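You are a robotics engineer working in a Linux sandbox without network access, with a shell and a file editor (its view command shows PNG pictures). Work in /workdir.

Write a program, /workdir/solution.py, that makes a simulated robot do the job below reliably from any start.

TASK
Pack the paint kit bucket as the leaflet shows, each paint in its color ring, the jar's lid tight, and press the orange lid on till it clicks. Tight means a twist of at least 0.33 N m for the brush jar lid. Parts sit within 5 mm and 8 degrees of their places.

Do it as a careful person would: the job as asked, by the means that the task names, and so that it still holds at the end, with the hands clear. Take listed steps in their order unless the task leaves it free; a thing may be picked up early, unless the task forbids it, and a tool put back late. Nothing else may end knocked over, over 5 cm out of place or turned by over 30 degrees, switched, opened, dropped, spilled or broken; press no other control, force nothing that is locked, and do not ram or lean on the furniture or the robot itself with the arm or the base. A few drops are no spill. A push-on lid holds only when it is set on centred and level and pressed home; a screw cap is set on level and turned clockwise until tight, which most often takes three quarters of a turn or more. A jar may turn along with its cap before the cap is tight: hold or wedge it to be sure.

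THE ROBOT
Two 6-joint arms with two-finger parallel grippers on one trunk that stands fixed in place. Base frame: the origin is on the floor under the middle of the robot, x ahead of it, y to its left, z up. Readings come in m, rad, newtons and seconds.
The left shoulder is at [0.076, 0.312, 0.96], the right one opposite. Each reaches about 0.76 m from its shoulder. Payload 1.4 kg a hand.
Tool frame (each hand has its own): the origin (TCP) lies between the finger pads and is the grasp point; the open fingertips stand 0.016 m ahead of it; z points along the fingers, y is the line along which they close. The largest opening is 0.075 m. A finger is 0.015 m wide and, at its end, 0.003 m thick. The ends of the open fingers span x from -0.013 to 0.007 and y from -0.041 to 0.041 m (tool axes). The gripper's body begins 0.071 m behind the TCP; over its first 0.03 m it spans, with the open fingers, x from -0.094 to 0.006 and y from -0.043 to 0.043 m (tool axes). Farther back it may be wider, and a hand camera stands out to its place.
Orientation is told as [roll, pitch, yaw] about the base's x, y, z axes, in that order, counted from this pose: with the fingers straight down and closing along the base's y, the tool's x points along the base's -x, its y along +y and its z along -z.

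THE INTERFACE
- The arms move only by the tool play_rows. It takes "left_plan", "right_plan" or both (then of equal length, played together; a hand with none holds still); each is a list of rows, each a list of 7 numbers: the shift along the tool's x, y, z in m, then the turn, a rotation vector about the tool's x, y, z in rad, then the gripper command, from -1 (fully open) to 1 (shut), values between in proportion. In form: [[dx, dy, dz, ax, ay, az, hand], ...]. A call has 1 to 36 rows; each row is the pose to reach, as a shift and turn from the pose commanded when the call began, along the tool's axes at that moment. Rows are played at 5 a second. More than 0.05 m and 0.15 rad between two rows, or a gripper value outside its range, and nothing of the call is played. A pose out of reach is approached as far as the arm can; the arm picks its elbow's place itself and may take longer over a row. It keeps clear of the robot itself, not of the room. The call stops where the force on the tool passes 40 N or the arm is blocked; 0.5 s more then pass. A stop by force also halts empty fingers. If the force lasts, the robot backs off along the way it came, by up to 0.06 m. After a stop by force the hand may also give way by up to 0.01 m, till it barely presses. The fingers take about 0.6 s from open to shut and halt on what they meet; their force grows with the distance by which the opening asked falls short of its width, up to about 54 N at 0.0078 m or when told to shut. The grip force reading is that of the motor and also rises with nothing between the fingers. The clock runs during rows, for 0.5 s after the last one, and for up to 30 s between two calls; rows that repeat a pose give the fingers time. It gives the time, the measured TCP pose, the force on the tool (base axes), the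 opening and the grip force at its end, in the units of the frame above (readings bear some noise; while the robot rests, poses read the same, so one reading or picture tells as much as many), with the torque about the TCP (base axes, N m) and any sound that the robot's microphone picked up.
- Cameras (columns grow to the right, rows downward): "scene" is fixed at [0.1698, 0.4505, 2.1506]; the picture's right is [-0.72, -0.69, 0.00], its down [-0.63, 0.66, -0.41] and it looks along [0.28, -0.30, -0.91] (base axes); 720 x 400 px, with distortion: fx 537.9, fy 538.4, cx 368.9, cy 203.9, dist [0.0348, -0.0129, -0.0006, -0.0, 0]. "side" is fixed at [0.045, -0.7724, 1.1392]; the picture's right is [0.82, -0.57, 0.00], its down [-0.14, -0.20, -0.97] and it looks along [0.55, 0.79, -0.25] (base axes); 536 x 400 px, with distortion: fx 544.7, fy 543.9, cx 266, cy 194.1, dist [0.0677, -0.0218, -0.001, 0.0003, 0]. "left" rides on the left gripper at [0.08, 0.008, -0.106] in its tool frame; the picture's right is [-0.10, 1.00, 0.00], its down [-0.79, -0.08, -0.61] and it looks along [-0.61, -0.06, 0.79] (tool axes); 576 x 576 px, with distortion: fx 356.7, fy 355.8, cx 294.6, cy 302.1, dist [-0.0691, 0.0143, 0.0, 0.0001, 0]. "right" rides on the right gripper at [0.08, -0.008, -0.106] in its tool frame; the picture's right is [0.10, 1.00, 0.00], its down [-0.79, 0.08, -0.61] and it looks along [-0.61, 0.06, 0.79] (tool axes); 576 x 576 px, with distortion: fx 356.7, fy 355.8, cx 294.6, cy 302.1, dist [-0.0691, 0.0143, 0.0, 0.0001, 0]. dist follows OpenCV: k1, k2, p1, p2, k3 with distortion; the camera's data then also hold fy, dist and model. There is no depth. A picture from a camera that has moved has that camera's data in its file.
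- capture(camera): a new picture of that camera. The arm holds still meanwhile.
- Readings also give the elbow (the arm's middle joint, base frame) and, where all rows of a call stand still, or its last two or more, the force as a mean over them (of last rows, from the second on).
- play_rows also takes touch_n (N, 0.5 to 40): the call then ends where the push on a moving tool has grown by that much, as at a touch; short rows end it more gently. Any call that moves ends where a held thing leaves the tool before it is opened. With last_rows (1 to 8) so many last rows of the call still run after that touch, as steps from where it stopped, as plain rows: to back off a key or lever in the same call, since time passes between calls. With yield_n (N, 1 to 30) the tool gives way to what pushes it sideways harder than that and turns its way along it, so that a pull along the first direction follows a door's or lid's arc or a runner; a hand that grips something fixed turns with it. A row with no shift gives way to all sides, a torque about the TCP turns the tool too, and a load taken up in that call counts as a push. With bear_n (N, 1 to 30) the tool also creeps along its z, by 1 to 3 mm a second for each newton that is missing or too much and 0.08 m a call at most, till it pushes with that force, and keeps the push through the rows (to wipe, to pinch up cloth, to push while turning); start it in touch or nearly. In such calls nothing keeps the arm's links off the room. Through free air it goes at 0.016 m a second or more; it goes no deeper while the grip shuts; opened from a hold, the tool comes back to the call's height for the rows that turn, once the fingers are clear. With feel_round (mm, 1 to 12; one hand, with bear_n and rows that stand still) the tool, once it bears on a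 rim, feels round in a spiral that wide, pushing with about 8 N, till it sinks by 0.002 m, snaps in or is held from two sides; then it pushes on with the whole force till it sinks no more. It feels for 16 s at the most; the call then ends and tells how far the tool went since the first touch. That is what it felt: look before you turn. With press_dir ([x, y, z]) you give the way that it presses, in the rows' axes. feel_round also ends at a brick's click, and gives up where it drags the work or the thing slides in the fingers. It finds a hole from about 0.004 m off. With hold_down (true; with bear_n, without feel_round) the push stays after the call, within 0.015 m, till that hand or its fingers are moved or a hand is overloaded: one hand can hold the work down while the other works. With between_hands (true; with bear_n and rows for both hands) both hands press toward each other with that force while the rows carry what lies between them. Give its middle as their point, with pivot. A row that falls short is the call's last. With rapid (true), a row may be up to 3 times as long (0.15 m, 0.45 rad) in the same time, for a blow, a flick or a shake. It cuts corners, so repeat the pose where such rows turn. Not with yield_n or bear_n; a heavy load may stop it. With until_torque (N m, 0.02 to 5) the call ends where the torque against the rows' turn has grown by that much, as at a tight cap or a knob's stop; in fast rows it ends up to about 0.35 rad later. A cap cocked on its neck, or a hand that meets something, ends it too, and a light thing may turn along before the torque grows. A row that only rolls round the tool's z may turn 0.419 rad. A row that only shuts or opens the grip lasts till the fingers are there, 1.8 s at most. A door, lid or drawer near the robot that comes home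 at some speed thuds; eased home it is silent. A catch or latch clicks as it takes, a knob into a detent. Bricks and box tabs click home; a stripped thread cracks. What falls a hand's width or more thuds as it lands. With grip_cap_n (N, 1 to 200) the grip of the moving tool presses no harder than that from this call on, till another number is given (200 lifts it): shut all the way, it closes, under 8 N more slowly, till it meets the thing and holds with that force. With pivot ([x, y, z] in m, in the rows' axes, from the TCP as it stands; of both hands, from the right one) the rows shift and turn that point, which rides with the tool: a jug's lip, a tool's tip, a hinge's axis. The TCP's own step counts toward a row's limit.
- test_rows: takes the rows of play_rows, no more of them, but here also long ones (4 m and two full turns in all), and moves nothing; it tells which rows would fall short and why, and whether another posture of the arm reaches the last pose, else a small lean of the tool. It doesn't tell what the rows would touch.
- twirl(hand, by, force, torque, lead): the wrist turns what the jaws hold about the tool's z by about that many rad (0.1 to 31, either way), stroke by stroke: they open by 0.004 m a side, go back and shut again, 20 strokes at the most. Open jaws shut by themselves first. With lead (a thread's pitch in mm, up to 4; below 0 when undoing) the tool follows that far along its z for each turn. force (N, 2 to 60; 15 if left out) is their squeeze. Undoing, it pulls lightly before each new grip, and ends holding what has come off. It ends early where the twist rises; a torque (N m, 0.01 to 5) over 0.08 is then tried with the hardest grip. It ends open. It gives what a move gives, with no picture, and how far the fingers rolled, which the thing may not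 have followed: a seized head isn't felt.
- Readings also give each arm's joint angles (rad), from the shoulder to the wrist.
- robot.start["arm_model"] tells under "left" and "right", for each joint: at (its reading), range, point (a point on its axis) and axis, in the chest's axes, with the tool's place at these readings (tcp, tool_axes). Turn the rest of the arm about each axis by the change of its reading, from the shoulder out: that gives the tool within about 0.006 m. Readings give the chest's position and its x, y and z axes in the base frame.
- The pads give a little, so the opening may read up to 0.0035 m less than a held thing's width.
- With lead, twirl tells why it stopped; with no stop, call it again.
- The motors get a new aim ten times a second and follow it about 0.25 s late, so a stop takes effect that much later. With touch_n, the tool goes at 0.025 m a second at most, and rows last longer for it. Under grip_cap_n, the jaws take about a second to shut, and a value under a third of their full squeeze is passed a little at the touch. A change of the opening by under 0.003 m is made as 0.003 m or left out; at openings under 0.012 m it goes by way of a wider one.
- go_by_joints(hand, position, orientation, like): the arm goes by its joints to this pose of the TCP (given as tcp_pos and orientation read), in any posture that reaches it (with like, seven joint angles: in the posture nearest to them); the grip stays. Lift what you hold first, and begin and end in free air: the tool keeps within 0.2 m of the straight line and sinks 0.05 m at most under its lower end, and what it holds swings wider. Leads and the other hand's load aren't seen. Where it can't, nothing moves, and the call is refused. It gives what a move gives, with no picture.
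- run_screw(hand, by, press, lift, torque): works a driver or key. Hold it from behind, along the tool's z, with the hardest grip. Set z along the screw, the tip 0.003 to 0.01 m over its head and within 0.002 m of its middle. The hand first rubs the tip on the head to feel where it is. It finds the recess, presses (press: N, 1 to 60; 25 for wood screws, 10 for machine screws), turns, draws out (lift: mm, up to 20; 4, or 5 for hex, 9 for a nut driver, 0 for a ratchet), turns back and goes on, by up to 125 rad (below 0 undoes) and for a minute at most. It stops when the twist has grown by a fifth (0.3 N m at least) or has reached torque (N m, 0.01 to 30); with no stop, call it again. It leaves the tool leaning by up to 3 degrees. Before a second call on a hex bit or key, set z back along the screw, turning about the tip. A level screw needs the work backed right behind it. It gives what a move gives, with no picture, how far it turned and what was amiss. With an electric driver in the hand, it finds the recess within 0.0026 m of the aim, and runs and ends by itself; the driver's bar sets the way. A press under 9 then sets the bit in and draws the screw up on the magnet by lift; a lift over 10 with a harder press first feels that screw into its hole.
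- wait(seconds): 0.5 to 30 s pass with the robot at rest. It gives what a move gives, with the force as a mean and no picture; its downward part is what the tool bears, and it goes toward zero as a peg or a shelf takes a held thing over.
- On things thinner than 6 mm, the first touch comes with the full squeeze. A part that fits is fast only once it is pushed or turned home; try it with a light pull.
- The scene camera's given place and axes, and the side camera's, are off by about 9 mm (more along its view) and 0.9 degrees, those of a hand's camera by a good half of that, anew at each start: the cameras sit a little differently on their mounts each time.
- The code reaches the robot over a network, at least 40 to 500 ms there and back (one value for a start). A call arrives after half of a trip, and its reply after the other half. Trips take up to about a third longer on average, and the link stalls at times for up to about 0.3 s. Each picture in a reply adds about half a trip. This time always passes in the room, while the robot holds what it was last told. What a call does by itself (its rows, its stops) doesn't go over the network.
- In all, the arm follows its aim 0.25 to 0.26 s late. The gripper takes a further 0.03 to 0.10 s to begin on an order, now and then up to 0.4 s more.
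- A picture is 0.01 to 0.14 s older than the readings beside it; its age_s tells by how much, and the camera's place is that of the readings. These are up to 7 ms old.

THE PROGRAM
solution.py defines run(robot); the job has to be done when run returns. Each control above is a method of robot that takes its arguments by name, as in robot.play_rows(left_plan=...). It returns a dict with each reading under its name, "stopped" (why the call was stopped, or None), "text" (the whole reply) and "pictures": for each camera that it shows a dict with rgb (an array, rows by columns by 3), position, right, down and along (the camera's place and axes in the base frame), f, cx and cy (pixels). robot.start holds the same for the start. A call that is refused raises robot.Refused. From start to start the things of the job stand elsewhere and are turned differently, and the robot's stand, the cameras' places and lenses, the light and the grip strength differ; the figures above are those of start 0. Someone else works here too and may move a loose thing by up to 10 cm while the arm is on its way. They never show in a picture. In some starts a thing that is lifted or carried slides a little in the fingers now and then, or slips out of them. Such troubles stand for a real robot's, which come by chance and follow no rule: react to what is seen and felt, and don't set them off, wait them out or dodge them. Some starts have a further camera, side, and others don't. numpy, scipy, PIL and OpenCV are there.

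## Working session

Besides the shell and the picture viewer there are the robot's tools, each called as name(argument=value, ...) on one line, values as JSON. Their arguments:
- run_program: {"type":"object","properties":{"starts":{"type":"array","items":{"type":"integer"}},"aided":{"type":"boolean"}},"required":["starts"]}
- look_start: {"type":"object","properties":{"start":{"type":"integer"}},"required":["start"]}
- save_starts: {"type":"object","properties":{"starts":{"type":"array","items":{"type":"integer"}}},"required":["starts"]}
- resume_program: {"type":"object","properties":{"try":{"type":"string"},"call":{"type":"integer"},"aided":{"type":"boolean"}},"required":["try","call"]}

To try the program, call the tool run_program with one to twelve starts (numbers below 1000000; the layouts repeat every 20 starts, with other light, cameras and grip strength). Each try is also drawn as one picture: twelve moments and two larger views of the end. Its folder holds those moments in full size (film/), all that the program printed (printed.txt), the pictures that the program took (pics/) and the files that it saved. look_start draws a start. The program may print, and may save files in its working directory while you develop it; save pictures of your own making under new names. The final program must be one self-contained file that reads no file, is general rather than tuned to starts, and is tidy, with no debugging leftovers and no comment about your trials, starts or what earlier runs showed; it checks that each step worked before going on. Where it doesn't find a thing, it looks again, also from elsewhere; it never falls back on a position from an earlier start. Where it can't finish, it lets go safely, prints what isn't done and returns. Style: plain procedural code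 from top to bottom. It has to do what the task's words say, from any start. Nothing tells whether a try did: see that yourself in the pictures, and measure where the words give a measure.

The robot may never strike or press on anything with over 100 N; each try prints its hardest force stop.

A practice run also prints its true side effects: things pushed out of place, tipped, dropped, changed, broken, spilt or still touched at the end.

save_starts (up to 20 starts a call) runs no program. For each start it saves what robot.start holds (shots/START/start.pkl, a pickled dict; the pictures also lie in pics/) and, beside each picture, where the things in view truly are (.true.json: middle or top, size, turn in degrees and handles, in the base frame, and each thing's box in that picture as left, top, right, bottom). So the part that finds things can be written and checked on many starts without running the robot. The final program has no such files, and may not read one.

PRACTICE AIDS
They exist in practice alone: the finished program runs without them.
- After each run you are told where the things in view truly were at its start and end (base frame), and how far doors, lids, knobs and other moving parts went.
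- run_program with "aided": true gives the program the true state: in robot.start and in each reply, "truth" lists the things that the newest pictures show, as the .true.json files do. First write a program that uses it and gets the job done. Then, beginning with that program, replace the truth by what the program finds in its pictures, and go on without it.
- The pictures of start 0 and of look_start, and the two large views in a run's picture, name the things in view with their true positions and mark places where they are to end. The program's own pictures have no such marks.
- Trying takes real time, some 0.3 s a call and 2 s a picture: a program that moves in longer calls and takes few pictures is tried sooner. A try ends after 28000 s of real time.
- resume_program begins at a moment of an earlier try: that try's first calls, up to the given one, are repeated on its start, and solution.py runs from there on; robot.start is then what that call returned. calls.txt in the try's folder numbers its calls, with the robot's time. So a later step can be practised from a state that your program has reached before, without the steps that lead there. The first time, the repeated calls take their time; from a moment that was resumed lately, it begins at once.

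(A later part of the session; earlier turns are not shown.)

```bash
cd /workdir && wc -l src/*.py && cat src/a_geom.py src/b_shapes.py src/c_state.py
```

```text
   89 src/a_geom.py
  179 src/b_shapes.py
  197 src/c_state.py
  354 src/d_sight.py
  209 src/e_move.py
  138 src/f_plan.py
  204 src/g_find.py
  270 src/h_carry.py
  181 src/i_lids.py
  102 src/j_job.py
  126 src/z_dev.py
 2049 total
"""Packs the paint kit bucket in the order of its leaflet.

Every thing is a small model of prisms. Each picture is matched to the models' edges, and one Kalman filter
keeps the poses of the things together with the errors of the arms and cameras. The world frame is the base
frame lowered or raised so that the mat lies at z = 0.
"""
from types import SimpleNamespace as Record

import cv2
import numpy as np
from scipy.spatial import KDTree
from scipy.spatial.transform import Rotation

MM = 0.001
DEG = np.pi / 180
X, Y, Z = np.eye(3)
HANDS = ("left", "right")


# ---------------------------------------------------------------- frames

def frame(p=(0, 0, 0), R=np.eye(3)):
    p, R = np.asarray(p, float), np.asarray(R)
    T = np.zeros(np.broadcast_shapes(p.shape[:-1], R.shape[:-2]) + (4, 4))
    T[..., :3, :3], T[..., :3, 3], T[..., 3, 3] = R, p, 1
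    return T


def turn(v):
    """Rotation matrices of rotation vectors."""
    v = np.array(v, float)
    return Rotation.from_rotvec(v.reshape(-1, 3)).as_matrix().reshape(v.shape + (3,))


def spin(axis, angle):
    return frame(R=turn(np.multiply.outer(angle, axis)))


def rotvec(R):
    return Rotation.from_matrix(R[..., :3, :3].reshape(-1, 3, 3)).as_rotvec().reshape(R.shape[:-2] + (3,))


def inv(T):
    return np.linalg.inv(T)


def apply(T, P):
    if T.ndim == 2:
        return np.asarray(P) @ T[:3, :3].T + T[:3, 3]
    return np.asarray(P) @ np.swapaxes(T[..., :3, :3], -1, -2) + T[..., None, :3, 3]


def nudged(T, d):
    """T shifted by d[:3] and turned about its own origin by d[3:], both in the outer axes."""
    return frame(T[..., :3, 3] + d[..., :3], turn(d[..., 3:]) @ T[..., :3, :3])


def gap(A, B):
    """The nudge that takes A to B."""
    return np.concatenate([B[..., :3, 3] - A[..., :3, 3], rotvec(B @ inv(A))], -1)


def raised(T, dz):
    return frame(np.multiply.outer(dz, Z)) @ T


def norm(v):
    return np.linalg.norm(v, axis=-1)


def unit(v):
    return v / np.maximum(norm(v), 1e-12)[..., None]


def wrap(a, period=2 * np.pi):
    return (a + period / 2) % period - period / 2


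def yaw_of(T):
    return np.arctan2(T[1, 0] - T[0, 1], T[0, 0] + T[1, 1])


def tilt_of(T):
    return np.arccos(np.clip(T[2, 2], -1, 1))


def between(a, b, n):
    """n even steps from a to b, without a."""
    return a + np.multiply.outer(np.arange(1, n + 1) / n, np.subtract(b, a))
# ---------------------------------------------------------------- the parts of the kit (sizes in mm)

GREY, WHITE, BLACK = (125, 125, 125), (190, 189, 187), (45, 45, 48)
WOOD, SLATE, ORANGE, TEAL = (175, 145, 105), (80, 88, 97), (200, 100, 52), (62, 139, 149)
PAINTS = dict(yellow=(180, 155, 52), orange=(195, 104, 45), red=(175, 56, 53),
              purple=(98, 66, 135), blue=(57, 92, 168), green=(62, 114, 69))
HOLES = dict(jar=(-36, -68, 22.3), varnish=(38, -68, 19.3),
             yellow=(-39, -23, 16.3), orange=(-39, 23, 16.3), red=(-39, 69, 16.3),
             purple=(39, -23, 16.3), blue=(39, 23, 16.3), green=(39, 69, 16.3))
LYING = frame((0, 0, 8 * MM), turn(-X * np.pi / 2))


def solid(colour, hx, hy, r, z0, z1, x=0, y=0, holes=(), T=np.eye(4), edges="tbs"):
    """An upright prism over a rounded rectangle. edges names its visible outlines: top, bottom, sides."""
    hx, hy, r, z0, z1, x, y = np.array([hx, hy, r, z0, z1, x, y]) * MM
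    a = np.linspace(0, 2 * np.pi, 24, endpoint=False)
    n = np.c_[np.cos(a), np.sin(a), 0 * a]
    d = np.abs(n[:, 0]) * (hx - r) + np.abs(n[:, 1]) * (hy - r) + r + n[:, 0] * x + n[:, 1] * y
    return Record(colour=np.array(colour, float), half=np.array([hx, hy]), r=r, z0=z0, z1=z1, mid=np.array([x, y]),
                  holes=holes, edges=edges, T=T, normals=np.r_[n, [Z, -Z]], offsets=np.r_[d, z1, -z0])


def disc(colour, r, z0, z1, x=0, y=0, **more):
    return solid(colour, r, r, r, z0, z1, x, y, **more)


def kit_shapes():
    """The solids of each thing, about the middle of its foot, with y along its length."""
    def bore(name, edges):
        x, y, r = HOLES[name]
        return disc((95, 75, 55), r, 4, 200, x, y, edges=edges)

    def well(edges):
        return solid(WHITE, 70, 100.5, 22, 4, 200, edges=edges)

    def mouth(edges):
        return disc((52, 64, 72), 17.6, 3, 200, edges=edges)

    shade = np.multiply(SLATE, 0.7)
    shapes = dict(
        mat=[solid(GREY, 191, 440.4, 0, -3, 0, edges="t")],
        lid=[solid(ORANGE, 84, 114, 35.5, 0, 14.6), solid(ORANGE, 7, 44.7, 3, 14.6, 39)],
        caddy=[solid(WOOD, 66, 96, 20.5, 0, 28.5, holes=[bore(n, "" if n in PAINTS else "t") for n in HOLES]),
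               solid(WOOD, 5.1, 40, 3.2, 28.5, 84),
               *[disc(c, 21.5, 28.5, 28.9, *HOLES[n][:2], holes=[bore(n, "t")], edges="t") for n, c in PAINTS.items()]],
        tray=[solid(SLATE, 74.5, 104.5, 27, 0, 12,
                    holes=[*[solid(shade, 15.6, 77.6, 0, 3, 200, x, edges="t") for x in (-46, 46)],
                           *[disc(shade, 17.7, 3, 200, 0, y, edges="t") for y in (-66, 66)]]),
              solid(SLATE, 4.4, 27.8, 1, 12, 34)],
        bucket=[solid(WHITE, 79.2, 109.7, 31, 92, 135.5, edges="ts",
                      holes=[solid(WHITE, 76.6, 107.1, 28.5, 98.5, 200, edges="t"), well("")]),
                solid(WHITE, 72, 102.5, 24, 0, 98.5, holes=[well("tb")], edges="bs")],
        cap=[disc(TEAL, 22.5, 0, 15, edges="bs"), disc(TEAL, 22, 15, 16, edges="t")])
    for k in "12":
        shapes["brush " + k] = [disc(WOOD, 7.9, -75.3, 25.5, T=LYING), solid(BLACK, 13, 8, 1, 25.5, 63, T=LYING, edges="bs"),
                                solid(BLACK, 13, 1.2, 1, 63, 75, T=LYING, edges="t")]
    for k in "12":
        shapes["dauber " + k] = [disc((180, 164, 85), 16, 0, 12), disc(WOOD, 7, 12, 30)]
    for name, c in reversed(PAINTS.items()):
        shapes[name] = [disc(np.multiply(c, 0.7), 15, 0, 14.4, edges="bs"), disc(WHITE, 15, 14.4, 39.4),
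                        disc(c, 15, 39.4, 56, edges="s"), disc(c, 13, 56, 82, edges="ts")]
    shapes["varnish"] = [disc(WHITE, 18, 0, 12, edges="bs"), disc(BLACK, 18, 12, 15.2, edges="tb"),
                         disc(WHITE, 18, 15.2, 39, edges="s"), disc(BLACK, 18, 39, 43.3, edges="tb"),
                         disc(WHITE, 18, 43.3, 59, edges="s"), disc(WHITE, 16, 59, 61.5, edges=""), disc(BLACK, 16, 61.5, 82)]
    shapes["jar"] = [disc((88, 106, 116), 21, 0, 62, holes=[mouth("")], edges="bs"),
                     disc((135, 165, 190), 19.4, 62, 76, holes=[mouth("t")], edges="ts")]
    return shapes


def outline(s, step):
    """Points round a solid's cross-section, with their outward normals."""
    core = s.half - s.r
    P, N = [], []
    for k, corner in enumerate([(1, 1), (-1, 1), (-1, -1), (1, -1)]):
        if s.r > 2 * MM:
            m = max(1, round(s.r * np.pi / 2 / step))
            a = (k + (np.arange(m) + 0.5) / m) * np.pi / 2
            N.append(np.c_[np.cos(a), np.sin(a)])
            P.append(corner * core + s.r * N[-1])
        m = int(2 * core[k % 2] / step)
        n = np.array([np.cos((k + 1) * np.pi / 2), np.sin((k + 1) * np.pi / 2)])
        t = ((np.arange(m) + 0.5) / max(m, 1) * 2 - 1) * core[k % 2]
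        N.append(np.tile(n, (m, 1)))
        P.append(n * s.half + t[:, None] * [-n[1], n[0]])
    return np.concatenate(P) + s.mid, np.concatenate(N)


def skin_of(shape):
    """Points spread over a thing's sides."""
    P = []
    for s in shape:
        ring = outline(s, min(12 * MM, s.half.min()))[0] if s.z1 - s.z0 > MM else np.zeros((0, 2))
        for z in np.linspace(s.z0, s.z1, 2 + int((s.z1 - s.z0) / 0.03)):
            P.append(apply(s.T, np.c_[ring, np.full(len(ring), z)]))
    return np.concatenate(P)


def outside(s, x, y, z):
    """How far points lie outside a solid; negative inside."""
    u, v = np.abs(x - s.mid[0]) - (s.half[0] - s.r), np.abs(y - s.mid[1]) - (s.half[1] - s.r)
    side = np.sqrt(np.maximum(u, 0) ** 2 + np.maximum(v, 0) ** 2) + np.minimum(np.maximum(u, v), 0) - s.r
    ends = np.maximum(s.z0 - z, z - s.z1)
    d = np.sqrt(np.maximum(side, 0) ** 2 + np.maximum(ends, 0) ** 2) + np.minimum(np.maximum(side, ends), 0)
    for hole in s.holes:
        d = np.maximum(d, -outside(hole, x, y, z))
    return d


def room(things, P, far=0.04):
    """How far points P (..., 3) lie from the nearest of these things, up to far."""
    points = np.ascontiguousarray(P.reshape(-1, 3).T)
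    d = np.full(points.shape[1], far)
    for t in things:
        skin = apply(t.T, t.skin)
        low, high = skin.min(0) - far, skin.max(0) + far
        k = np.flatnonzero((points[1] > low[1]) & (points[1] < high[1]) & (points[2] < high[2]))
        k = k[(points[0, k] > low[0]) & (points[0, k] < high[0])]
        for s in t.shape if len(k) else ():
            T = inv(t.T @ s.T)
            d[k] = np.minimum(d[k], outside(s, *(T[:3, :3] @ points[:, k] + T[:3, 3:])))
    return d.reshape(P.shape[:-1])


def span(s, eye, D):
    """Where rays enter and leave a solid, and the normals that face them there."""
    slope = D @ s.normals.T
    t = (s.offsets - s.normals @ eye) / np.where(np.abs(slope) < 1e-9, 1e-9, slope)
    near, far = np.where(slope < 0, t, -9.0), np.where(slope < 0, 9.0, t)
    return near.max(1), far.min(1), s.normals[near.argmax(1)], -s.normals[far.argmin(1)]


def cast(things, eye, D):
    """Distance, expected colour and owner of what unit rays D from the eye meet first."""
    depth, owner = np.full(len(D), 9.0), np.full(len(D), -1)
    colour = np.tile([110.0, 135.0, 118.0] if any(t.name == "mat" for t in things) else np.array(GREY, float), (len(D), 1))
    for index, thing in enumerate(things):
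        for s in thing.shape:
            T = thing.T @ s.T
            origin, along = apply(inv(T), eye), D @ T[:3, :3]
            mid, size = np.r_[s.mid, (s.z0 + s.z1) / 2] - origin, norm(np.r_[s.half, (s.z1 - s.z0) / 2])
            k = np.flatnonzero((mid @ mid - (along @ mid) ** 2 < size ** 2) & (along @ mid > -size))
            if not len(k):
                continue
            t0, t1, n, _ = span(s, origin, along[k])
            c = np.tile(s.colour, (len(k), 1))
            for hole in s.holes:
                h0, h1, _, wall = span(hole, origin, along[k])
                m = (h0 <= t0 + 1e-6) & (h1 > t0)
                t0[m], n[m], c[m] = h1[m], wall[m], hole.colour
            m = (t0 < t1) & (t0 > 0) & (t0 < depth[k])
            light = 0.72 + 0.28 * (n[m] @ T[2, :3])
            depth[k[m]], colour[k[m]], owner[k[m]] = t0[m], c[m] * light[:, None], index
    return depth, colour, owner


def edges_of(thing, eye, step):
    """Points and tangents, in the thing's own frame, of the edges that may show from the eye."""
    P, D = [], []
    for s in thing.shape:
        e = apply(inv(thing.T @ s.T), eye)[:2]
        points, tangents = [np.zeros((0, 3))], [np.zeros((0, 3))]
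        for part in (s, *s.holes):
            p, n = outline(part, step)
            for letter, z in (("t", min(part.z1, s.z1)), ("b", part.z0)):
                if letter in part.edges:
                    points.append(np.c_[p, np.full(len(p), z)])
                    tangents.append(np.c_[-n[:, 1], n[:, 0], np.zeros(len(p))])
            corners = np.array([(1, 1), (-1, 1), (-1, -1), (1, -1)]) * (part.half - part.r) + part.mid
            v, ahead = corners - e, np.arctan2(*(part.mid - e)[::-1])
            for side in (1, -1) if "s" in part.edges and norm(v).min() > part.r * 1.05 else ():
                a = wrap(np.arctan2(v[:, 1], v[:, 0]) - ahead) + side * np.arcsin(part.r / norm(v))
                i = np.argmax(side * a)
                q = corners[i] + side * part.r * np.array([-np.sin(a[i] + ahead), np.cos(a[i] + ahead)])
                m = max(1, int((part.z1 - part.z0) / step))
                points.append(np.c_[np.tile(q, (m, 1)), part.z0 + (np.arange(m) + 0.5) / m * (part.z1 - part.z0)])
                tangents.append(np.tile(Z, (m, 1)))
        P.append(apply(s.T, np.concatenate(points)))
        D.append(np.concatenate(tangents) @ s.T[:3, :3].T)
    return np.concatenate(P), np.concatenate(D)
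# ---------------------------------------------------------------- the arms' model

JOINTS = [0, 1, 3, 4, 5, 6]
DOWN = frame(R=np.diag([-1.0, 1.0, -1.0]))
PLAY = np.array([7, 23, 15, 13, 12, 11]) * 1e-3
STIFFNESS = np.array([80, 80, 80, 10, 10, 10])


def new_arm(start, hand):
    model, chest = start["arm_model"][hand], np.array(start["chest position"])
    arm = Record(name=hand, zero=np.array(model["at"])[JOINTS], limits=np.array(model["range"])[JOINTS],
                 points=np.array(model["point"])[JOINTS] + chest, axes=unit(np.array(model["axis"])[JOINTS]),
                 tool=frame(model["tcp"] + chest, turn(rotvec(np.transpose(model["tool_axes"])))))
    arm.limits[2, 0] = 0.35
    arm.skews = np.cross(np.eye(3), arm.axes[:, None])
    arm.q, arm.aim = arm.zero.copy(), arm.zero.copy()
    arm.way, arm.side, arm.strain = np.zeros((3, 6))
    arm.opening, arm.grip, arm.holds, arm.mount_support = start[hand + "_opening"], -1.0, None, 0.0
    arm.watches = False
    picture = start["pictures"][hand]
    arm.given_mount = arm.mount = inv(tool_reading(start, hand)) @ camera_frame(picture)
    return arm


def tool_reading(reply, hand):
    return frame(reply[hand + "_tcp_pos"], Rotation.from_euler("xyz", reply[hand + "_orientation"]).as_matrix()) @ DOWN


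def chain(arm, q):
    """The tool's pose, and each joint's point and axis, for joint angles q (..., 6)."""
    R, t = np.tile(np.eye(3), q.shape[:-1] + (1, 1)), np.zeros(q.shape[:-1] + (3,))
    points, axes = [], []
    for j, K in enumerate(arm.skews):
        points.append(R @ arm.points[j] + t)
        axes.append(R @ arm.axes[j])
        a = (q[..., j] - arm.zero[j])[..., None, None]
        R = R @ (np.eye(3) + np.sin(a) * K + (1 - np.cos(a)) * K @ K)
        t = points[-1] - R @ arm.points[j]
    return frame(t, R) @ arm.tool, np.stack(points, -2), np.stack(axes, -2)


def solve(arm, goal, near=None):
    """Joint angles for tool poses as the motors read them, and their least distance from a joint's limit."""
    goal = goal.reshape(-1, 4, 4)
    if near is None:
        bearing = np.arctan2(*(goal[:, :2, 3] - arm.points[0, :2]).T[::-1])
        q = np.tile([0, 0.7, 1.0, 1.0, np.pi / 2, 0], (len(goal), 1))
        q[:, [0, 5]] = np.c_[bearing, wrap(bearing - np.arctan2(-goal[:, 0, 1], goal[:, 1, 1]))] * arm.axes[0, 2]
    else:
        q = near + np.zeros((len(goal), 6))
    for _ in range(16):
        T, points, axes = chain(arm, q)
        miss = gap(T, goal) * [1, 1, 1, 0.2, 0.2, 0.2]
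        if np.abs(miss).max() < 1e-6:
            break
        J = np.concatenate([np.cross(axes, T[:, None, :3, 3] - points), 0.2 * axes], -1)
        step = (J @ np.linalg.solve(np.swapaxes(J, 1, 2) @ J + 2e-5 * np.eye(6), miss[..., None]))[..., 0]
        q = q + step / np.maximum(1, np.abs(step).max(1) / 0.4)[:, None]
        q[:, 2] = np.maximum(q[:, 2], 0.2)
    margin = np.minimum(q - arm.limits[:, 0], arm.limits[:, 1] - q).min(1)
    return q, np.where(norm(miss) < MM, margin, -1)


def bends(arm, q, way):
    """What each joint's true angle depends on: a constant, the weight that it bears and the way it last turned."""
    T, points, axes = chain(arm, q)
    masses = [(points[..., 1, :] + points[..., 2, :]) / 2, (points[..., 2, :] + points[..., 3, :]) / 2,
              points[..., 4, :], points[..., 5, :], T[..., :3, :] @ [-0.04, 0, -0.09, 1]]
    torque = 0
    for k, (p, weight) in enumerate(zip(masses, (14, 10, 4.5, 3.5, 6.5))):
        torque = torque + (np.cross(p[..., None, :] - points, -weight * Z) * axes).sum(-1) * (np.arange(6) <= k + 1)
    return np.stack([np.ones_like(q), torque, way + 0 * q], -2)


# ---------------------------------------------------------------- what is known, and how well

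ON_MAT = np.array([1, 1, 0.04, 0.15, 0.15, 12])
IN_HAND = np.array([1.5, 0.3, 1.5, 8, 25, 8])
IN_SEAT = np.array([1.2, 1.2, 0.4, 12, 12, 24])
SHAKE = np.array([1, 1, 1, 4, 4, 4]) * 1e-3


def add_slot(w, spread, mean=0.0):
    """Appends unknowns to the filter and returns their indices."""
    slot = len(w.x) + np.arange(len(spread))
    w.x = np.r_[w.x, mean + np.zeros(len(spread))]
    w.P = np.pad(w.P, (0, len(spread)))
    w.P[slot, slot] = np.square(spread)
    return slot


def new_world(robot):
    start = robot.start
    w = Record(robot=robot, x=np.zeros(0), P=np.zeros((0, 0)), level=0.75, arms={}, cameras={}, things={},
               random=np.random.default_rng(0), reply=start, clicks=0)
    w.base = add_slot(w, [0, 0, 0.04, 0.002, 0.002, 0])
    for hand in HANDS:
        arm = w.arms[hand] = new_arm(start, hand)
        arm.joint_slot = add_slot(w, np.array([[10, 15, 15, 35, 35, 35], [0, 2, 3, 10, 8, 8], [1.5, 1, 1, 2, 2, 2]]).ravel() * 1e-3,
                                  np.r_[np.zeros(12), -3, -0.7, -0.7, -2, -2.5, -2.5] * 1e-3)
        arm.slots = [add_slot(w, [0.003] * 3 + [0.006] * 3) for _ in range(2)] + [add_slot(w, SHAKE)]
    for name, picture in start["pictures"].items():
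        if name not in HANDS:
            w.cameras[name] = Record(local=camera_frame(picture), slot=add_slot(w, [0.012] * 3 + [0.016] * 3))
    for name, shape in kit_shapes().items():
        skin = skin_of(shape)
        w.things[name] = Record(name=name, shape=shape, skin=skin, low=skin.min(0), high=skin.max(0), parent=None,
                                local=np.eye(4), T=np.eye(4), slot=add_slot(w, np.zeros(6)), known=False, doubted=False)
    refresh(w, w.x)
    return w


def follow(node, local, slot, x):
    """A frame that rides on another: its pose, and how its twist depends on the unknowns."""
    T, G = node[0] @ nudged(local, x[slot]), node[1].copy()
    R = node[0][:3, :3]
    G[:3, slot[:3]] += R
    G[3:, slot[3:]] += R
    G[:3, slot[3:]] += np.cross(T[:3, 3], R.T).T
    return T, G


def node_of(w, name, x):
    """Pose and twist dependence of the world (None), the base, a hand, a fixed camera or a thing."""
    if name is None:
        return np.eye(4), np.zeros((6, len(x)))
    if name == "base":
        return follow(node_of(w, None, x), frame(-w.level * Z), w.base, x)
    if name in w.cameras:
        return follow(node_of(w, "base", x), w.cameras[name].local, w.cameras[name].slot, x)
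    if name in w.things:
        thing = w.things[name]
        return follow(node_of(w, thing.parent, x), thing.local, thing.slot, x)
    arm, base = w.arms[name], node_of(w, "base", x)
    factors = bends(arm, arm.q, arm.way)
    T, points, axes = chain(arm, arm.q + (factors * x[arm.joint_slot].reshape(3, 6)).sum(0))
    node = follow(base, T, arm.slots[0], x)
    node[1][:, arm.joint_slot] += np.tile(np.c_[np.cross(apply(base[0], points), axes), axes].T, 3) * factors.ravel()
    for slot in arm.slots[1:]:
        node = follow(node, np.eye(4), slot, x)
    return node


def refresh(w, x):
    """Brings the poses of the hands and things in line with the unknowns x."""
    for name, item in (*w.arms.items(), *w.things.items()):
        item.T, item.G = node_of(w, name, x)


def true_tool(w, arm, q):
    """Where the tool truly is at the readings q (..., 6)."""
    q = q + (bends(arm, q, arm.way) * w.x[arm.joint_slot].reshape(3, 6)).sum(-2)
    inner = nudged(np.eye(4), w.x[arm.slots[1]]) @ nudged(np.eye(4), w.x[arm.slots[2]])
    return node_of(w, "base", w.x)[0] @ nudged(chain(arm, q)[0], w.x[arm.slots[0]]) @ inner


def reach(w, arm, T, near=None):
    """The readings at which the tool truly is at the poses T, and their margin to the joints' limits."""
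    inner = nudged(np.eye(4), w.x[arm.slots[1]]) @ nudged(np.eye(4), w.x[arm.slots[2]])
    q, margin = solve(arm, nudged(inv(node_of(w, "base", w.x)[0]) @ T @ inv(inner), -w.x[arm.slots[0]]), near)
    error, reading = w.x[arm.joint_slot].reshape(3, 6), q
    for _ in range(2):
        reading = q - (bends(arm, reading, arm.way) * error).sum(-2)
    return reading, np.minimum(margin, np.minimum(reading - arm.limits[:, 0], arm.limits[:, 1] - reading).min(1))


def loosen(w, slot, spread):
    w.P[slot, slot] += np.square(spread)


def put(w, name, parent, T, spread):
    """Takes a thing to be at T, give or take spread (mm, mrad; in the parent's axes), riding on the parent."""
    thing = w.things[name]
    thing.parent, thing.local = parent, inv(node_of(w, parent, w.x)[0]) @ T
    thing.known, thing.doubted = True, False
    w.x[thing.slot], w.P[thing.slot, :], w.P[:, thing.slot] = 0, 0, 0
    loosen(w, thing.slot, np.multiply(spread, 1e-3))
    refresh(w, w.x)


def touches(w, name, parent, height):
    """Takes in that a thing's foot is at this height in the frame of the parent, as felt."""
    T, G = node_of(w, parent, w.x)
    foot, twist = w.things[name].T[:3, 3], w.things[name].G - G
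    J = np.r_[Z, np.cross(foot, Z)] @ twist
    gain = w.P @ J / (J @ w.P @ J + MM ** 2)
    w.x, w.P = w.x + gain * (height - apply(inv(T), foot)[2]), w.P - np.outer(gain, J @ w.P)
    refresh(w, w.x)


def known(w, but=()):
    return [t for t in w.things.values() if t.known and t.name not in but]


def family(w, name):
    """A thing and all that rides on it."""
    return [name] + [n for t in w.things.values() if t.parent == name for n in family(w, t.name)]
```

```bash
cd /workdir && cat src/d_sight.py
```

```text
# ---------------------------------------------------------------- pictures

FINGER = np.array([(-42.5, 1.3, -31.1), (-16.5, -0.2, -0.9), (-4.2, -0.1, 13.4), (5.8, 0, 13.7),
                   (7.3, 2.2, 13.3), (8, 6.6, -15), (8.7, 20.8, -50.9)]) * MM
FINGER_ROOT = np.array([(-66, 2, -57), (8.7, 24, -58), (8.7, 26, -72), (8.7, 2, -72), (-66, 2, -72)]) * MM
BODY = np.array([[(x, y, z) for x in xs for y in (-half, half) for z in zs]
                 for xs, half, zs in (((-90, 10), 62, (-70, -100)), ((-90, 10), 45, (-100, -260)), ((0, 100), 28, (-90, -150)))]) * MM


def camera_frame(picture):
    return frame(picture["position"], turn(rotvec(np.c_[picture["right"], picture["down"], picture["along"]])))


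def project(pic, C, P):
    """Pixels of points P for the picture's lens standing at C."""
    Q = ((P - C[:3, 3]) @ C[:3, :3]).astype(P.dtype)
    z = np.maximum(Q[..., 2], 1e-3)
    x, y = Q[..., 0] / z, Q[..., 1] / z
    k1, k2, p1, p2 = pic.dist[:4].tolist()
    r = np.minimum(x * x + y * y, 2.0)
    g = 1 + k1 * r + k2 * r * r
    return np.stack([x * g + 2 * p1 * x * y + p2 * (r + 2 * x * x),
                     y * g + 2 * p2 * x * y + p1 * (r + 2 * y * y)], -1) * np.diag(pic.K)[:2] + pic.K[:2, 2]


def rays(pic, C, uv):
    xy = cv2.undistortPoints(uv.reshape(-1, 1, 2), pic.K, pic.dist)[:, 0]
    return unit(np.c_[xy, np.ones(len(xy))]) @ C[:3, :3].T


def sample(image, uv):
    flat = np.asarray(uv, np.float32).reshape(len(uv), -1, 2)
    return cv2.remap(image, flat, None, cv2.INTER_LINEAR, borderMode=cv2.BORDER_REPLICATE).reshape(uv.shape[:-1] + image.shape[2:])


def tone(rgb):
    """Log brightness and two log colour ratios: steps in them do not depend on exposure or colour cast."""
    g = np.log(np.asarray(rgb, np.float32) + 10)
    return np.stack([0.7 * g.mean(-1), g[..., 0] - g[..., 1], (g[..., 0] + g[..., 1]) / 2 - g[..., 2]], -1)


def on_fingers(P, opening):
    """Points given for one finger, with y from its pad outward, placed on both."""
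    return [(P + Y * opening / 2) * [1, side, 1] for side in (1, -1)]


def prepare(w, camera, picture):
    """A picture made ready for matching, with the grippers masked out."""
    image = cv2.GaussianBlur(picture["rgb"].astype(np.float32), (0, 0), 0.6)
    pic = Record(camera=camera, image=image, tones={}, dist=np.array(picture.get("dist", np.zeros(5)), float),
                 K=np.array([[picture["f"], 0, picture["cx"]], [0, picture.get("fy", picture["f"]), picture["cy"]], [0, 0, 1]]))
    clear = np.zeros(image.shape[:2], np.uint8)
    clear[1:-1, 1:-1] = 1
    if camera in HANDS and w.arms[camera].mount_support < 0.85 and w.arms[camera].opening > 0.07:
        find_mount(w.arms[camera], pic)
    pic.C = camera_node(w, camera, w.x)[0]
    for arm in w.arms.values():
        for part in (*on_fingers(np.r_[FINGER, FINGER_ROOT], arm.opening), *(BODY[:1] if camera == arm.name else BODY)):
            P = apply(arm.T, part)
            if ((P - pic.C[:3, 3]) @ pic.C[:3, 2]).min() > (-1 if camera == arm.name else 0.05):
                cv2.fillConvexPoly(clear, cv2.convexHull(project(pic, pic.C, P).round().astype(np.int32)), 0)
    pic.clear = cv2.erode(clear, np.ones((7, 7), np.uint8)).astype(np.float32)
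    return pic


def find_mount(arm, pic):
    """Finds where a hand's camera truly sits from the outline of the open fingers."""
    corners = [between(a, b, 2 * n)[::2] for a, b, n in zip(FINGER, FINGER[1:], (10, 8, 4, 1, 8, 16))]
    tangent = np.concatenate([np.tile(b - a, (len(c), 1)) for a, b, c in zip(FINGER, FINGER[1:], corners)])
    P, D = np.concatenate(on_fingers(np.concatenate(corners), arm.opening)), np.r_[tangent, tangent * [-1, 1, -1]]
    along = unit(project(pic, arm.given_mount, P + 1e-3 * D) - project(pic, arm.given_mount, P))
    n, grey = np.c_[along[:, 1], -along[:, 0]], pic.image.mean(-1)
    shifts = np.mgrid[-18:19:1.5, -12:13:1.5, -18:19:1.5].reshape(3, -1).T * MM
    uv = project(pic, arm.given_mount, P - shifts[:, None])
    rise = np.clip(np.log((sample(grey, uv + 3 * n) + 10) / (sample(grey, uv - 3 * n) + 10)), -0.2, 0.5)
    d = np.r_[shifts[rise.mean(1).argmax()], 0, 0, 0]
    prior = np.diag(1 / np.square([0.006] * 3 + [0.004] * 3))
    for width in (5, 3, 2, 2):
        uv, s = project(pic, nudged(arm.given_mount, d), P), np.arange(-width - 1, width + 1.1, 0.5)
        line = sample(grey, uv[:, None] + s[:, None] * n[:, None])
        slope = line[:, 2:] - line[:, :-2]
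        offset = s[1:-1][slope.argmax(1)]
        weight = np.clip((slope.max(1) - 2) / 4, 0, 1) / (1 + (2 * offset / width) ** 2)
        J = np.stack([((project(pic, nudged(arm.given_mount, d + e), P) - uv) * n).sum(1) / 1e-5 for e in np.eye(6) * 1e-5], 1)
        d = d + np.linalg.solve((J.T * weight) @ J + prior, (J.T * weight) @ offset - prior @ d)
    if weight.mean() > arm.mount_support:
        arm.mount, arm.mount_support = nudged(arm.given_mount, d), weight.mean()


def camera_node(w, camera, x):
    T, G = node_of(w, camera, x)
    return (T @ w.arms[camera].mount if camera in HANDS else T), G


def visible_edges(pic, C, things, among, count=None):
    """Edge points of things that should show among the others, each with the step in tone expected across it."""
    eye, found = C[:3, 3], []
    for thing in things:
        pitch = np.clip(norm(thing.T[:3, 3] - eye) / pic.K[0, 0] * 3, 3 * MM, 5 * MM) * (1 + 5 * thing.high[1])
        local, tangent = edges_of(thing, eye, pitch)
        P = apply(thing.T, local)
        uv = project(pic, C, P)
        k = np.flatnonzero(((P - eye) @ C[:3, 2] > 0.03) & (sample(pic.clear, uv) > 0.99))
        along = unit(project(pic, C, P[k] + 1e-4 * tangent[k] @ thing.T[:3, :3].T) - uv[k])
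        found.append((np.full(len(k), [t.name for t in among].index(thing.name)), local[k], P[k], uv[k], along[:, ::-1] * [-1, 1]))
    who, local, P, uv, n = (np.concatenate(column) for column in zip(*found))
    k, step, owner = np.zeros(0, int), np.zeros((0, 3)), np.zeros((2, 0))
    if len(who):
        hits = cast(among, eye, rays(pic, C, np.r_[uv + 0.8 * n, uv - 0.8 * n]))
        depth, colour, owner = (a.reshape(2, len(who), *a.shape[1:]) for a in hits)
        step, beyond = tone(colour[0]) - tone(colour[1]), depth - norm(P - eye)
        k = np.flatnonzero((beyond.min(0) > -0.012) & (np.abs(beyond).min(0) < 0.012) & (owner == who).any(0) & (norm(step) > 0.06))
    if count and len(k) > count:
        k = k[np.linspace(0, len(k) - 1, count).astype(int)]
    names = np.array([t.name for t in among])
    return Record(who=names[who[k]], local=local[k], P=P[k], n=n[k], step=step[k], backed=owner.min(0)[k] >= 0)


def likeness(pic, C, P, edges, width):
    """For each set of places P (sets, points, 3) of the edge points, how well the picture agrees, up to 1."""
    if width not in pic.tones:
        pic.tones[width] = tone(cv2.GaussianBlur(pic.image, (0, 0), 0.4 * width))
    uv, n, step = project(pic, C, P.astype(np.float32)), edges.n, edges.step.astype(np.float32)
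    seen = sample(pic.tones[width], uv + width * n) - sample(pic.tones[width], uv - width * n)
    like = 2 * np.einsum("spc,pc->sp", seen, step) / (np.einsum("spc,spc->sp", seen, seen) + (step ** 2).sum(-1) + 0.02)
    return (like * sample(pic.clear, uv)).mean(1)


def best_twist(w, pic, C, edges, spread):
    """The small motion of some edge points, drawn from a covariance of twists, that suits the picture best."""
    values, vectors = np.linalg.eigh(spread)
    root, P = vectors * np.sqrt(np.maximum(values, 0)), edges.P
    stray = max(norm(project(pic, C, P + t[:3] + np.cross(t[3:], P)) - project(pic, C, P)).mean() for t in root.T)
    best, scale = np.zeros(6), 1.2
    while stray * scale > 1.5:
        draws = np.r_[[best], best + scale * w.random.normal(size=(1500 if stray * scale > 6 else 300, 6))]
        twists = draws @ root.T
        moved = apply(frame(twists[:, :3], np.eye(3) + np.cross(np.eye(3), twists[:, None, 3:])), P)
        width = 8 if stray * scale > 20 else 4 if stray * scale > 6 else 2
        best = draws[(likeness(pic, C, moved, edges, width) - 0.002 * (draws ** 2).sum(1)).argmax()]
        scale *= 0.4
    return root @ best


def find_edges(pic, uv, n, step, width):
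    """For each point the offset along n of the edge most like the expected one, and how sure that is.

    Shade can make the brighter side the darker one, so such an edge counts too, though less.
    """
    s = np.arange(-width - 2, width + 2.1)
    line = uv[:, None] + s[:, None] * n[:, None]
    rgb = sum(sample(pic.image, line + k * n[:, None, ::-1] * [-1, 1]) for k in (-1.5, 0, 1.5)) / 3
    tones = tone(rgb)
    seen, raw = tones[:, 2:] - tones[:, :-2], norm(rgb[:, 2:] - rgb[:, :-2])
    size = norm(seen)
    like, shaded = (np.clip(((unit(seen) * unit(step * sign)[:, None]).sum(-1) - 0.3) / 0.6, 0, 1) for sign in (1, [-1, 1, 1]))
    peak = np.pad((raw[:, 1:-1] >= raw[:, :-2]) & (raw[:, 1:-1] > raw[:, 2:]), ((0, 0), (1, 1)))
    wanted = np.clip(0.3 * norm(step), 0.04, 0.25)[:, None]
    score = peak * np.maximum(like, 0.7 * shaded) * size ** 2 / (size ** 2 + wanted ** 2) * (sample(pic.clear, line[:, 1:-1]) > 0.99)
    i = np.clip((score * np.exp(-0.5 * (s[1:-1] / (0.8 * width)) ** 2)).argmax(1), 1, raw.shape[1] - 2)
    k = np.arange(len(uv))
    a, b, c = raw[k, i - 1], raw[k, i], raw[k, i + 1]
    return s[1:-1][i] + np.clip(0.5 * (a - c) / np.minimum(a - 2 * b + c, -1e-6), -0.5, 0.5), score[k, i]


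def rough_fit(w, pic):
    """A first guess of the unknowns: the camera is lined up with the scene, then each unsure thing by itself."""
    x, things = w.x.copy(), known(w)
    C, view = camera_node(w, pic.camera, x)
    standing = [t for t in things if t.parent not in HANDS]
    edges = visible_edges(pic, C, standing, things, 250)
    if len(edges.who) > 20:
        G = np.mean([w.things[name].G for name in edges.who], 0) - view
        spread = G @ w.P @ G.T
        x += w.P @ G.T @ np.linalg.solve(spread + 1e-10 * np.eye(6), best_twist(w, pic, C, edges, spread))
    for thing in things:
        own = w.P[np.ix_(thing.slot, thing.slot)]
        if np.trace(own[:3, :3]) > (1.5 * MM) ** 2:
            refresh(w, x)
            C, G = camera_node(w, pic.camera, x)[0], thing.G[:, thing.slot]
            edges = visible_edges(pic, C, [thing], things, 80)
            if len(edges.who) > 12:
                x[thing.slot] += np.linalg.solve(G, best_twist(w, pic, C, edges, G @ own @ G.T))
    return x


def fit(w, pic):
    """Updates the filter from a picture. Returns the share of each thing's edges that was found, and their number."""
    x, things, widths = rough_fit(w, pic), known(w), (6, 4, 3, 2, 2) if pic.camera in HANDS else (3, 2, 2)
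    for i, width in enumerate(widths):
        refresh(w, x)
        C, view = camera_node(w, pic.camera, x)
        if i % 2 == 0:
            edges = visible_edges(pic, C, things, things)
        H, pull, support = np.zeros_like(w.P), np.zeros(len(x)), {}
        for name in np.unique(edges.who):
            k, thing = edges.who == name, w.things[name]
            P, n = apply(thing.T, edges.local[k]), edges.n[k]
            uv = project(pic, C, P)
            offset, sure = find_edges(pic, uv, n, edges.step[k], width)
            weight = sure / (1 + (offset / (0.4 * width)) ** 2)
            found = (sure > 0.3) & (np.abs(offset) < 0.6 * width)
            count = np.where(found | edges.backed[k], 1, 0.2).sum()
            support[name] = found.sum() / count, round(count)
            weight *= np.clip((support[name][0] - 0.25) / 0.2, 0, 1) / (1 + weight.sum() / 60)
            g = np.stack([((project(pic, C, P + e) - uv) * n).sum(1) / 1e-5 for e in np.eye(3) * 1e-5], 1)
            J, G = np.c_[g, np.cross(P, g)] / 0.8, thing.G - view
            H += G.T @ ((J.T * weight) @ J) @ G
            pull += G.T @ ((J.T * weight) @ offset) / 0.8
        after = np.linalg.solve(np.eye(len(x)) + w.P @ H, w.P)
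        x = w.x + after @ (pull + H @ (x - w.x))
    w.x, w.P, pic.C = x, (after + after.T) / 2, camera_node(w, pic.camera, x)[0]
    refresh(w, x)
    return support


def take_picture(w, camera):
    return prepare(w, camera, w.robot.capture(camera=camera)["pictures"][camera])


def leeway(thing):
    """How a thing is apt to shift, per unit of shift: in the fingers, in its seat or on the mat."""
    if thing.parent in HANDS:
        return np.array([1, 0.1, 1, 3, 20, 3])
    return np.array([1, 1, 1, 12, 12, 12]) * (0.4 if thing.name in PAINTS else 1) if thing.parent else ON_MAT


def matched(support, names):
    """The share of these things' edges that was found."""
    shares, counts = np.array([support[name] for name in names if name in support] + [(0, 1)]).T
    return np.average(shares, weights=counts)


def look(w, camera):
    """Takes a picture and learns from it. What fits badly is given more freedom in a second go."""
    if camera in HANDS:
        loosen(w, w.arms[camera].slots[2], 0.25 * SHAKE)
    for thing in known(w):
        loosen(w, thing.slot, leeway(thing) * (0.7 if thing.parent in HANDS else 0.1) * MM)
    pic, before = take_picture(w, camera), (w.x.copy(), w.P.copy())
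    pic.support = fit(w, pic)
    poor = [name for name, (share, count) in pic.support.items() if share < 0.4 and count > 15 and name != "mat"]
    if poor:
        first = w.x, w.P, pic.C
        w.x, w.P = before
        for name in poor:
            loosen(w, w.things[name].slot, leeway(w.things[name]) * 5 * MM)
        if camera in HANDS and matched(pic.support, w.things) < 0.45:
            loosen(w, w.arms[camera].slots[2], 3 * SHAKE)
        refresh(w, w.x)
        second = fit(w, pic)
        if any(matched(second, [name]) > 0.5 for name in poor) and matched(second, w.things) > matched(pic.support, w.things):
            pic.support = second
        else:
            w.x, w.P, pic.C = first
            refresh(w, w.x)
    return pic


# ---------------------------------------------------------------- searching for things

TURNS = {"mat": 2, "lid": 2, "tray": 2, "bucket": 2, "caddy": 1, "brush 1": 1, "brush 2": 1}


def symmetry(name):
    """In how many turns about its upright axis a thing looks the same; 24 stands for round."""
    return TURNS.get(name, 24)


def grey_of(w, pic, C):
    """The tone that the grey mat has in this picture."""
    mat = w.things["mat"]
    P = np.mgrid[-0.18:0.18:0.01, -0.43:0.43:0.01, 0:1].reshape(3, -1).T
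    P = apply(mat.T, P) if mat.known else P + [0.58, 0, 0]
    uv = project(pic, C, P[room(known(w, ["mat"]), P) > 0.01])
    uv = uv[sample(pic.clear, uv) > 0.99]
    return np.median(tone(sample(pic.image, uv) if len(uv) > 50 else pic.image.reshape(-1, 3)), 0)


def patches(pic, C, thing, others=()):
    """Points on and closely round a thing, with the tones that they should have with the thing and without it."""
    uv = project(pic, C, apply(thing.T, thing.skin))
    low, high = np.clip([uv.min(0), uv.max(0)], 0, pic.clear.shape[::-1])
    rim = 0.1 * (high - low).min() + 1
    pitch = np.sqrt(np.prod(high - low + 2 * rim) / (400 if others else 110))
    uv = np.stack(np.meshgrid(*[np.arange(a - rim, b + rim, pitch) for a, b in zip(low, high)]), -1).reshape(-1, 2)
    D = rays(pic, C, uv)
    depth, colour, _ = cast([thing], C[:3, 3], D)
    behind, backdrop, _ = cast(others, C[:3, 3], D)
    own = depth < behind
    glossy = [np.hypot(colour, gloss * (colour.max(1, keepdims=True) > 70)) for gloss in (0, 60, 100)]
    return Record(P=C[:3, 3] + D * np.where(own, depth, -C[2, 3] / np.minimum(D[:, 2], -0.05))[:, None], own=own,
                  present=tone(np.where(own[:, None], glossy, backdrop)) - tone(GREY), absent=tone([backdrop]) - tone(GREY))


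def presence(pic, C, P, patch, grey):
    """For each set of places P (sets, points, 3) of the patches, how much better the colours fit with the thing: -1 to 1."""
    uv = project(pic, C, P.astype(np.float32))
    seen, clear = tone(sample(pic.image, uv)) - grey, sample(pic.clear, uv)
    weight = np.where(patch.own, 1, 0.3)
    without, within = ((((seen - model[:, None]) ** 2 @ [0.5, 1, 1]).min(0) * clear + 0.01) @ weight
                       for model in (patch.absent, patch.present))
    return (without - within) / (without + within)


def vacant(w, name, P, need=0.01):
    """Whether no other thing stands on the points P of the mat."""
    return room(known(w, ["mat", *family(w, name)]), P * [1, 1, 0] + 6 * MM * Z) > need


def search(w, pic, name, centre, radius, rest=np.eye(4)):
    """The pose on the mat, within a radius (x, y) of a centre, in which a thing suits the picture best, and how well."""
    probe, C = Record(**vars(w.things[name])), pic.C
    size = norm(np.ptp(apply(rest, probe.skin), axis=0)[:2]) / 2
    pixel = norm(np.r_[centre, 0] - C[:3, 3]) / pic.K[0, 0]
    pitch = 4 * MM if size < 0.06 else 6 * MM if size < 0.2 else 10 * MM
    width = max(1.5, round(0.8 * pitch / pixel))
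    period = 2 * np.pi / (symmetry(name) if rest[2, 2] > 0.9 else 1)
    yaws = np.arange(0, period, 2 * pitch / size) if period > 1 else [0.0]
    tiles = np.ceil(2 * np.array(radius) / (min(60 * pixel, 0.2) * (1 if size < 0.045 else 3)))
    anchors = [c + (np.arange(m) + 0.5 - m / 2) * 2 * r / m for c, r, m in zip(centre, radius, tiles)]
    shifts = np.stack(np.meshgrid(*[np.arange(-r, r, pitch) for r in radius / tiles], [0]), -1).reshape(-1, 3)
    others, grey, found = known(w, family(w, name)), grey_of(w, pic, C), []
    for anchor in np.stack(np.meshgrid(*anchors, [0]), -1).reshape(-1, 3):
        free = shifts[vacant(w, name, anchor + shifts)]
        for yaw in yaws if len(free) else ():
            probe.T = frame(anchor) @ spin(Z, yaw) @ rest
            edges = visible_edges(pic, C, [probe], [probe], 40 if size < 0.06 else 70)
            if len(edges.who) > 12:
                like = likeness(pic, C, edges.P + free[:, None], edges, width)
                k, patch = np.argsort(-like)[:40], patches(pic, C, probe)
                like = like[k] + presence(pic, C, patch.P + free[k, None], patch, grey) * (name != "mat")
                rival = np.where(norm(free[k] - free[k[like.argmax()]]) > 0.02, like, -9).argmax()
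                found += [(like[i], frame(free[k[i]]) @ probe.T) for i in {like.argmax(), rival}]
    best = -9, None
    for _, probe.T in sorted(found, key=lambda f: -f[0])[:10]:
        edges = visible_edges(pic, C, [probe], [probe, *others], 120)
        if len(edges.who) > 12:
            G = follow((np.eye(4), np.zeros((6, 6))), probe.T, np.arange(6), np.zeros(6))[1] * [1, 1, 0, 0, 0, 1 / size] * pitch
            twist = best_twist(w, pic, C, edges, G @ G.T)
            probe.T = nudged(probe.T, np.r_[twist[:3] + np.cross(twist[3:], probe.T[:3, 3]), twist[3:]])
            in_view = sample(pic.clear, project(pic, C, apply(probe.T, probe.skin))).mean()
            best = max(best, (min(1, in_view / 0.7) * agreement(pic, C, probe, others, grey), probe.T), key=lambda f: f[0])
    return best


def agreement(pic, C, thing, others, grey):
    """How well a thing's edges and colours show in a picture: near 0 if it isn't there, over 1 if it plainly is."""
    edges, patch = visible_edges(pic, C, [thing], [thing, *others], 150), patches(pic, C, thing, others)
    if len(edges.who) < 12:
        return 0.0
    offset, sure = find_edges(pic, project(pic, C, edges.P), edges.n, edges.step, 2)
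    share = (sure / (1 + (offset / 1.5) ** 4)).mean()
    return 2 * share if thing.name in ("mat", "bucket") else share + presence(pic, C, patch.P[None], patch, grey)[0]
```

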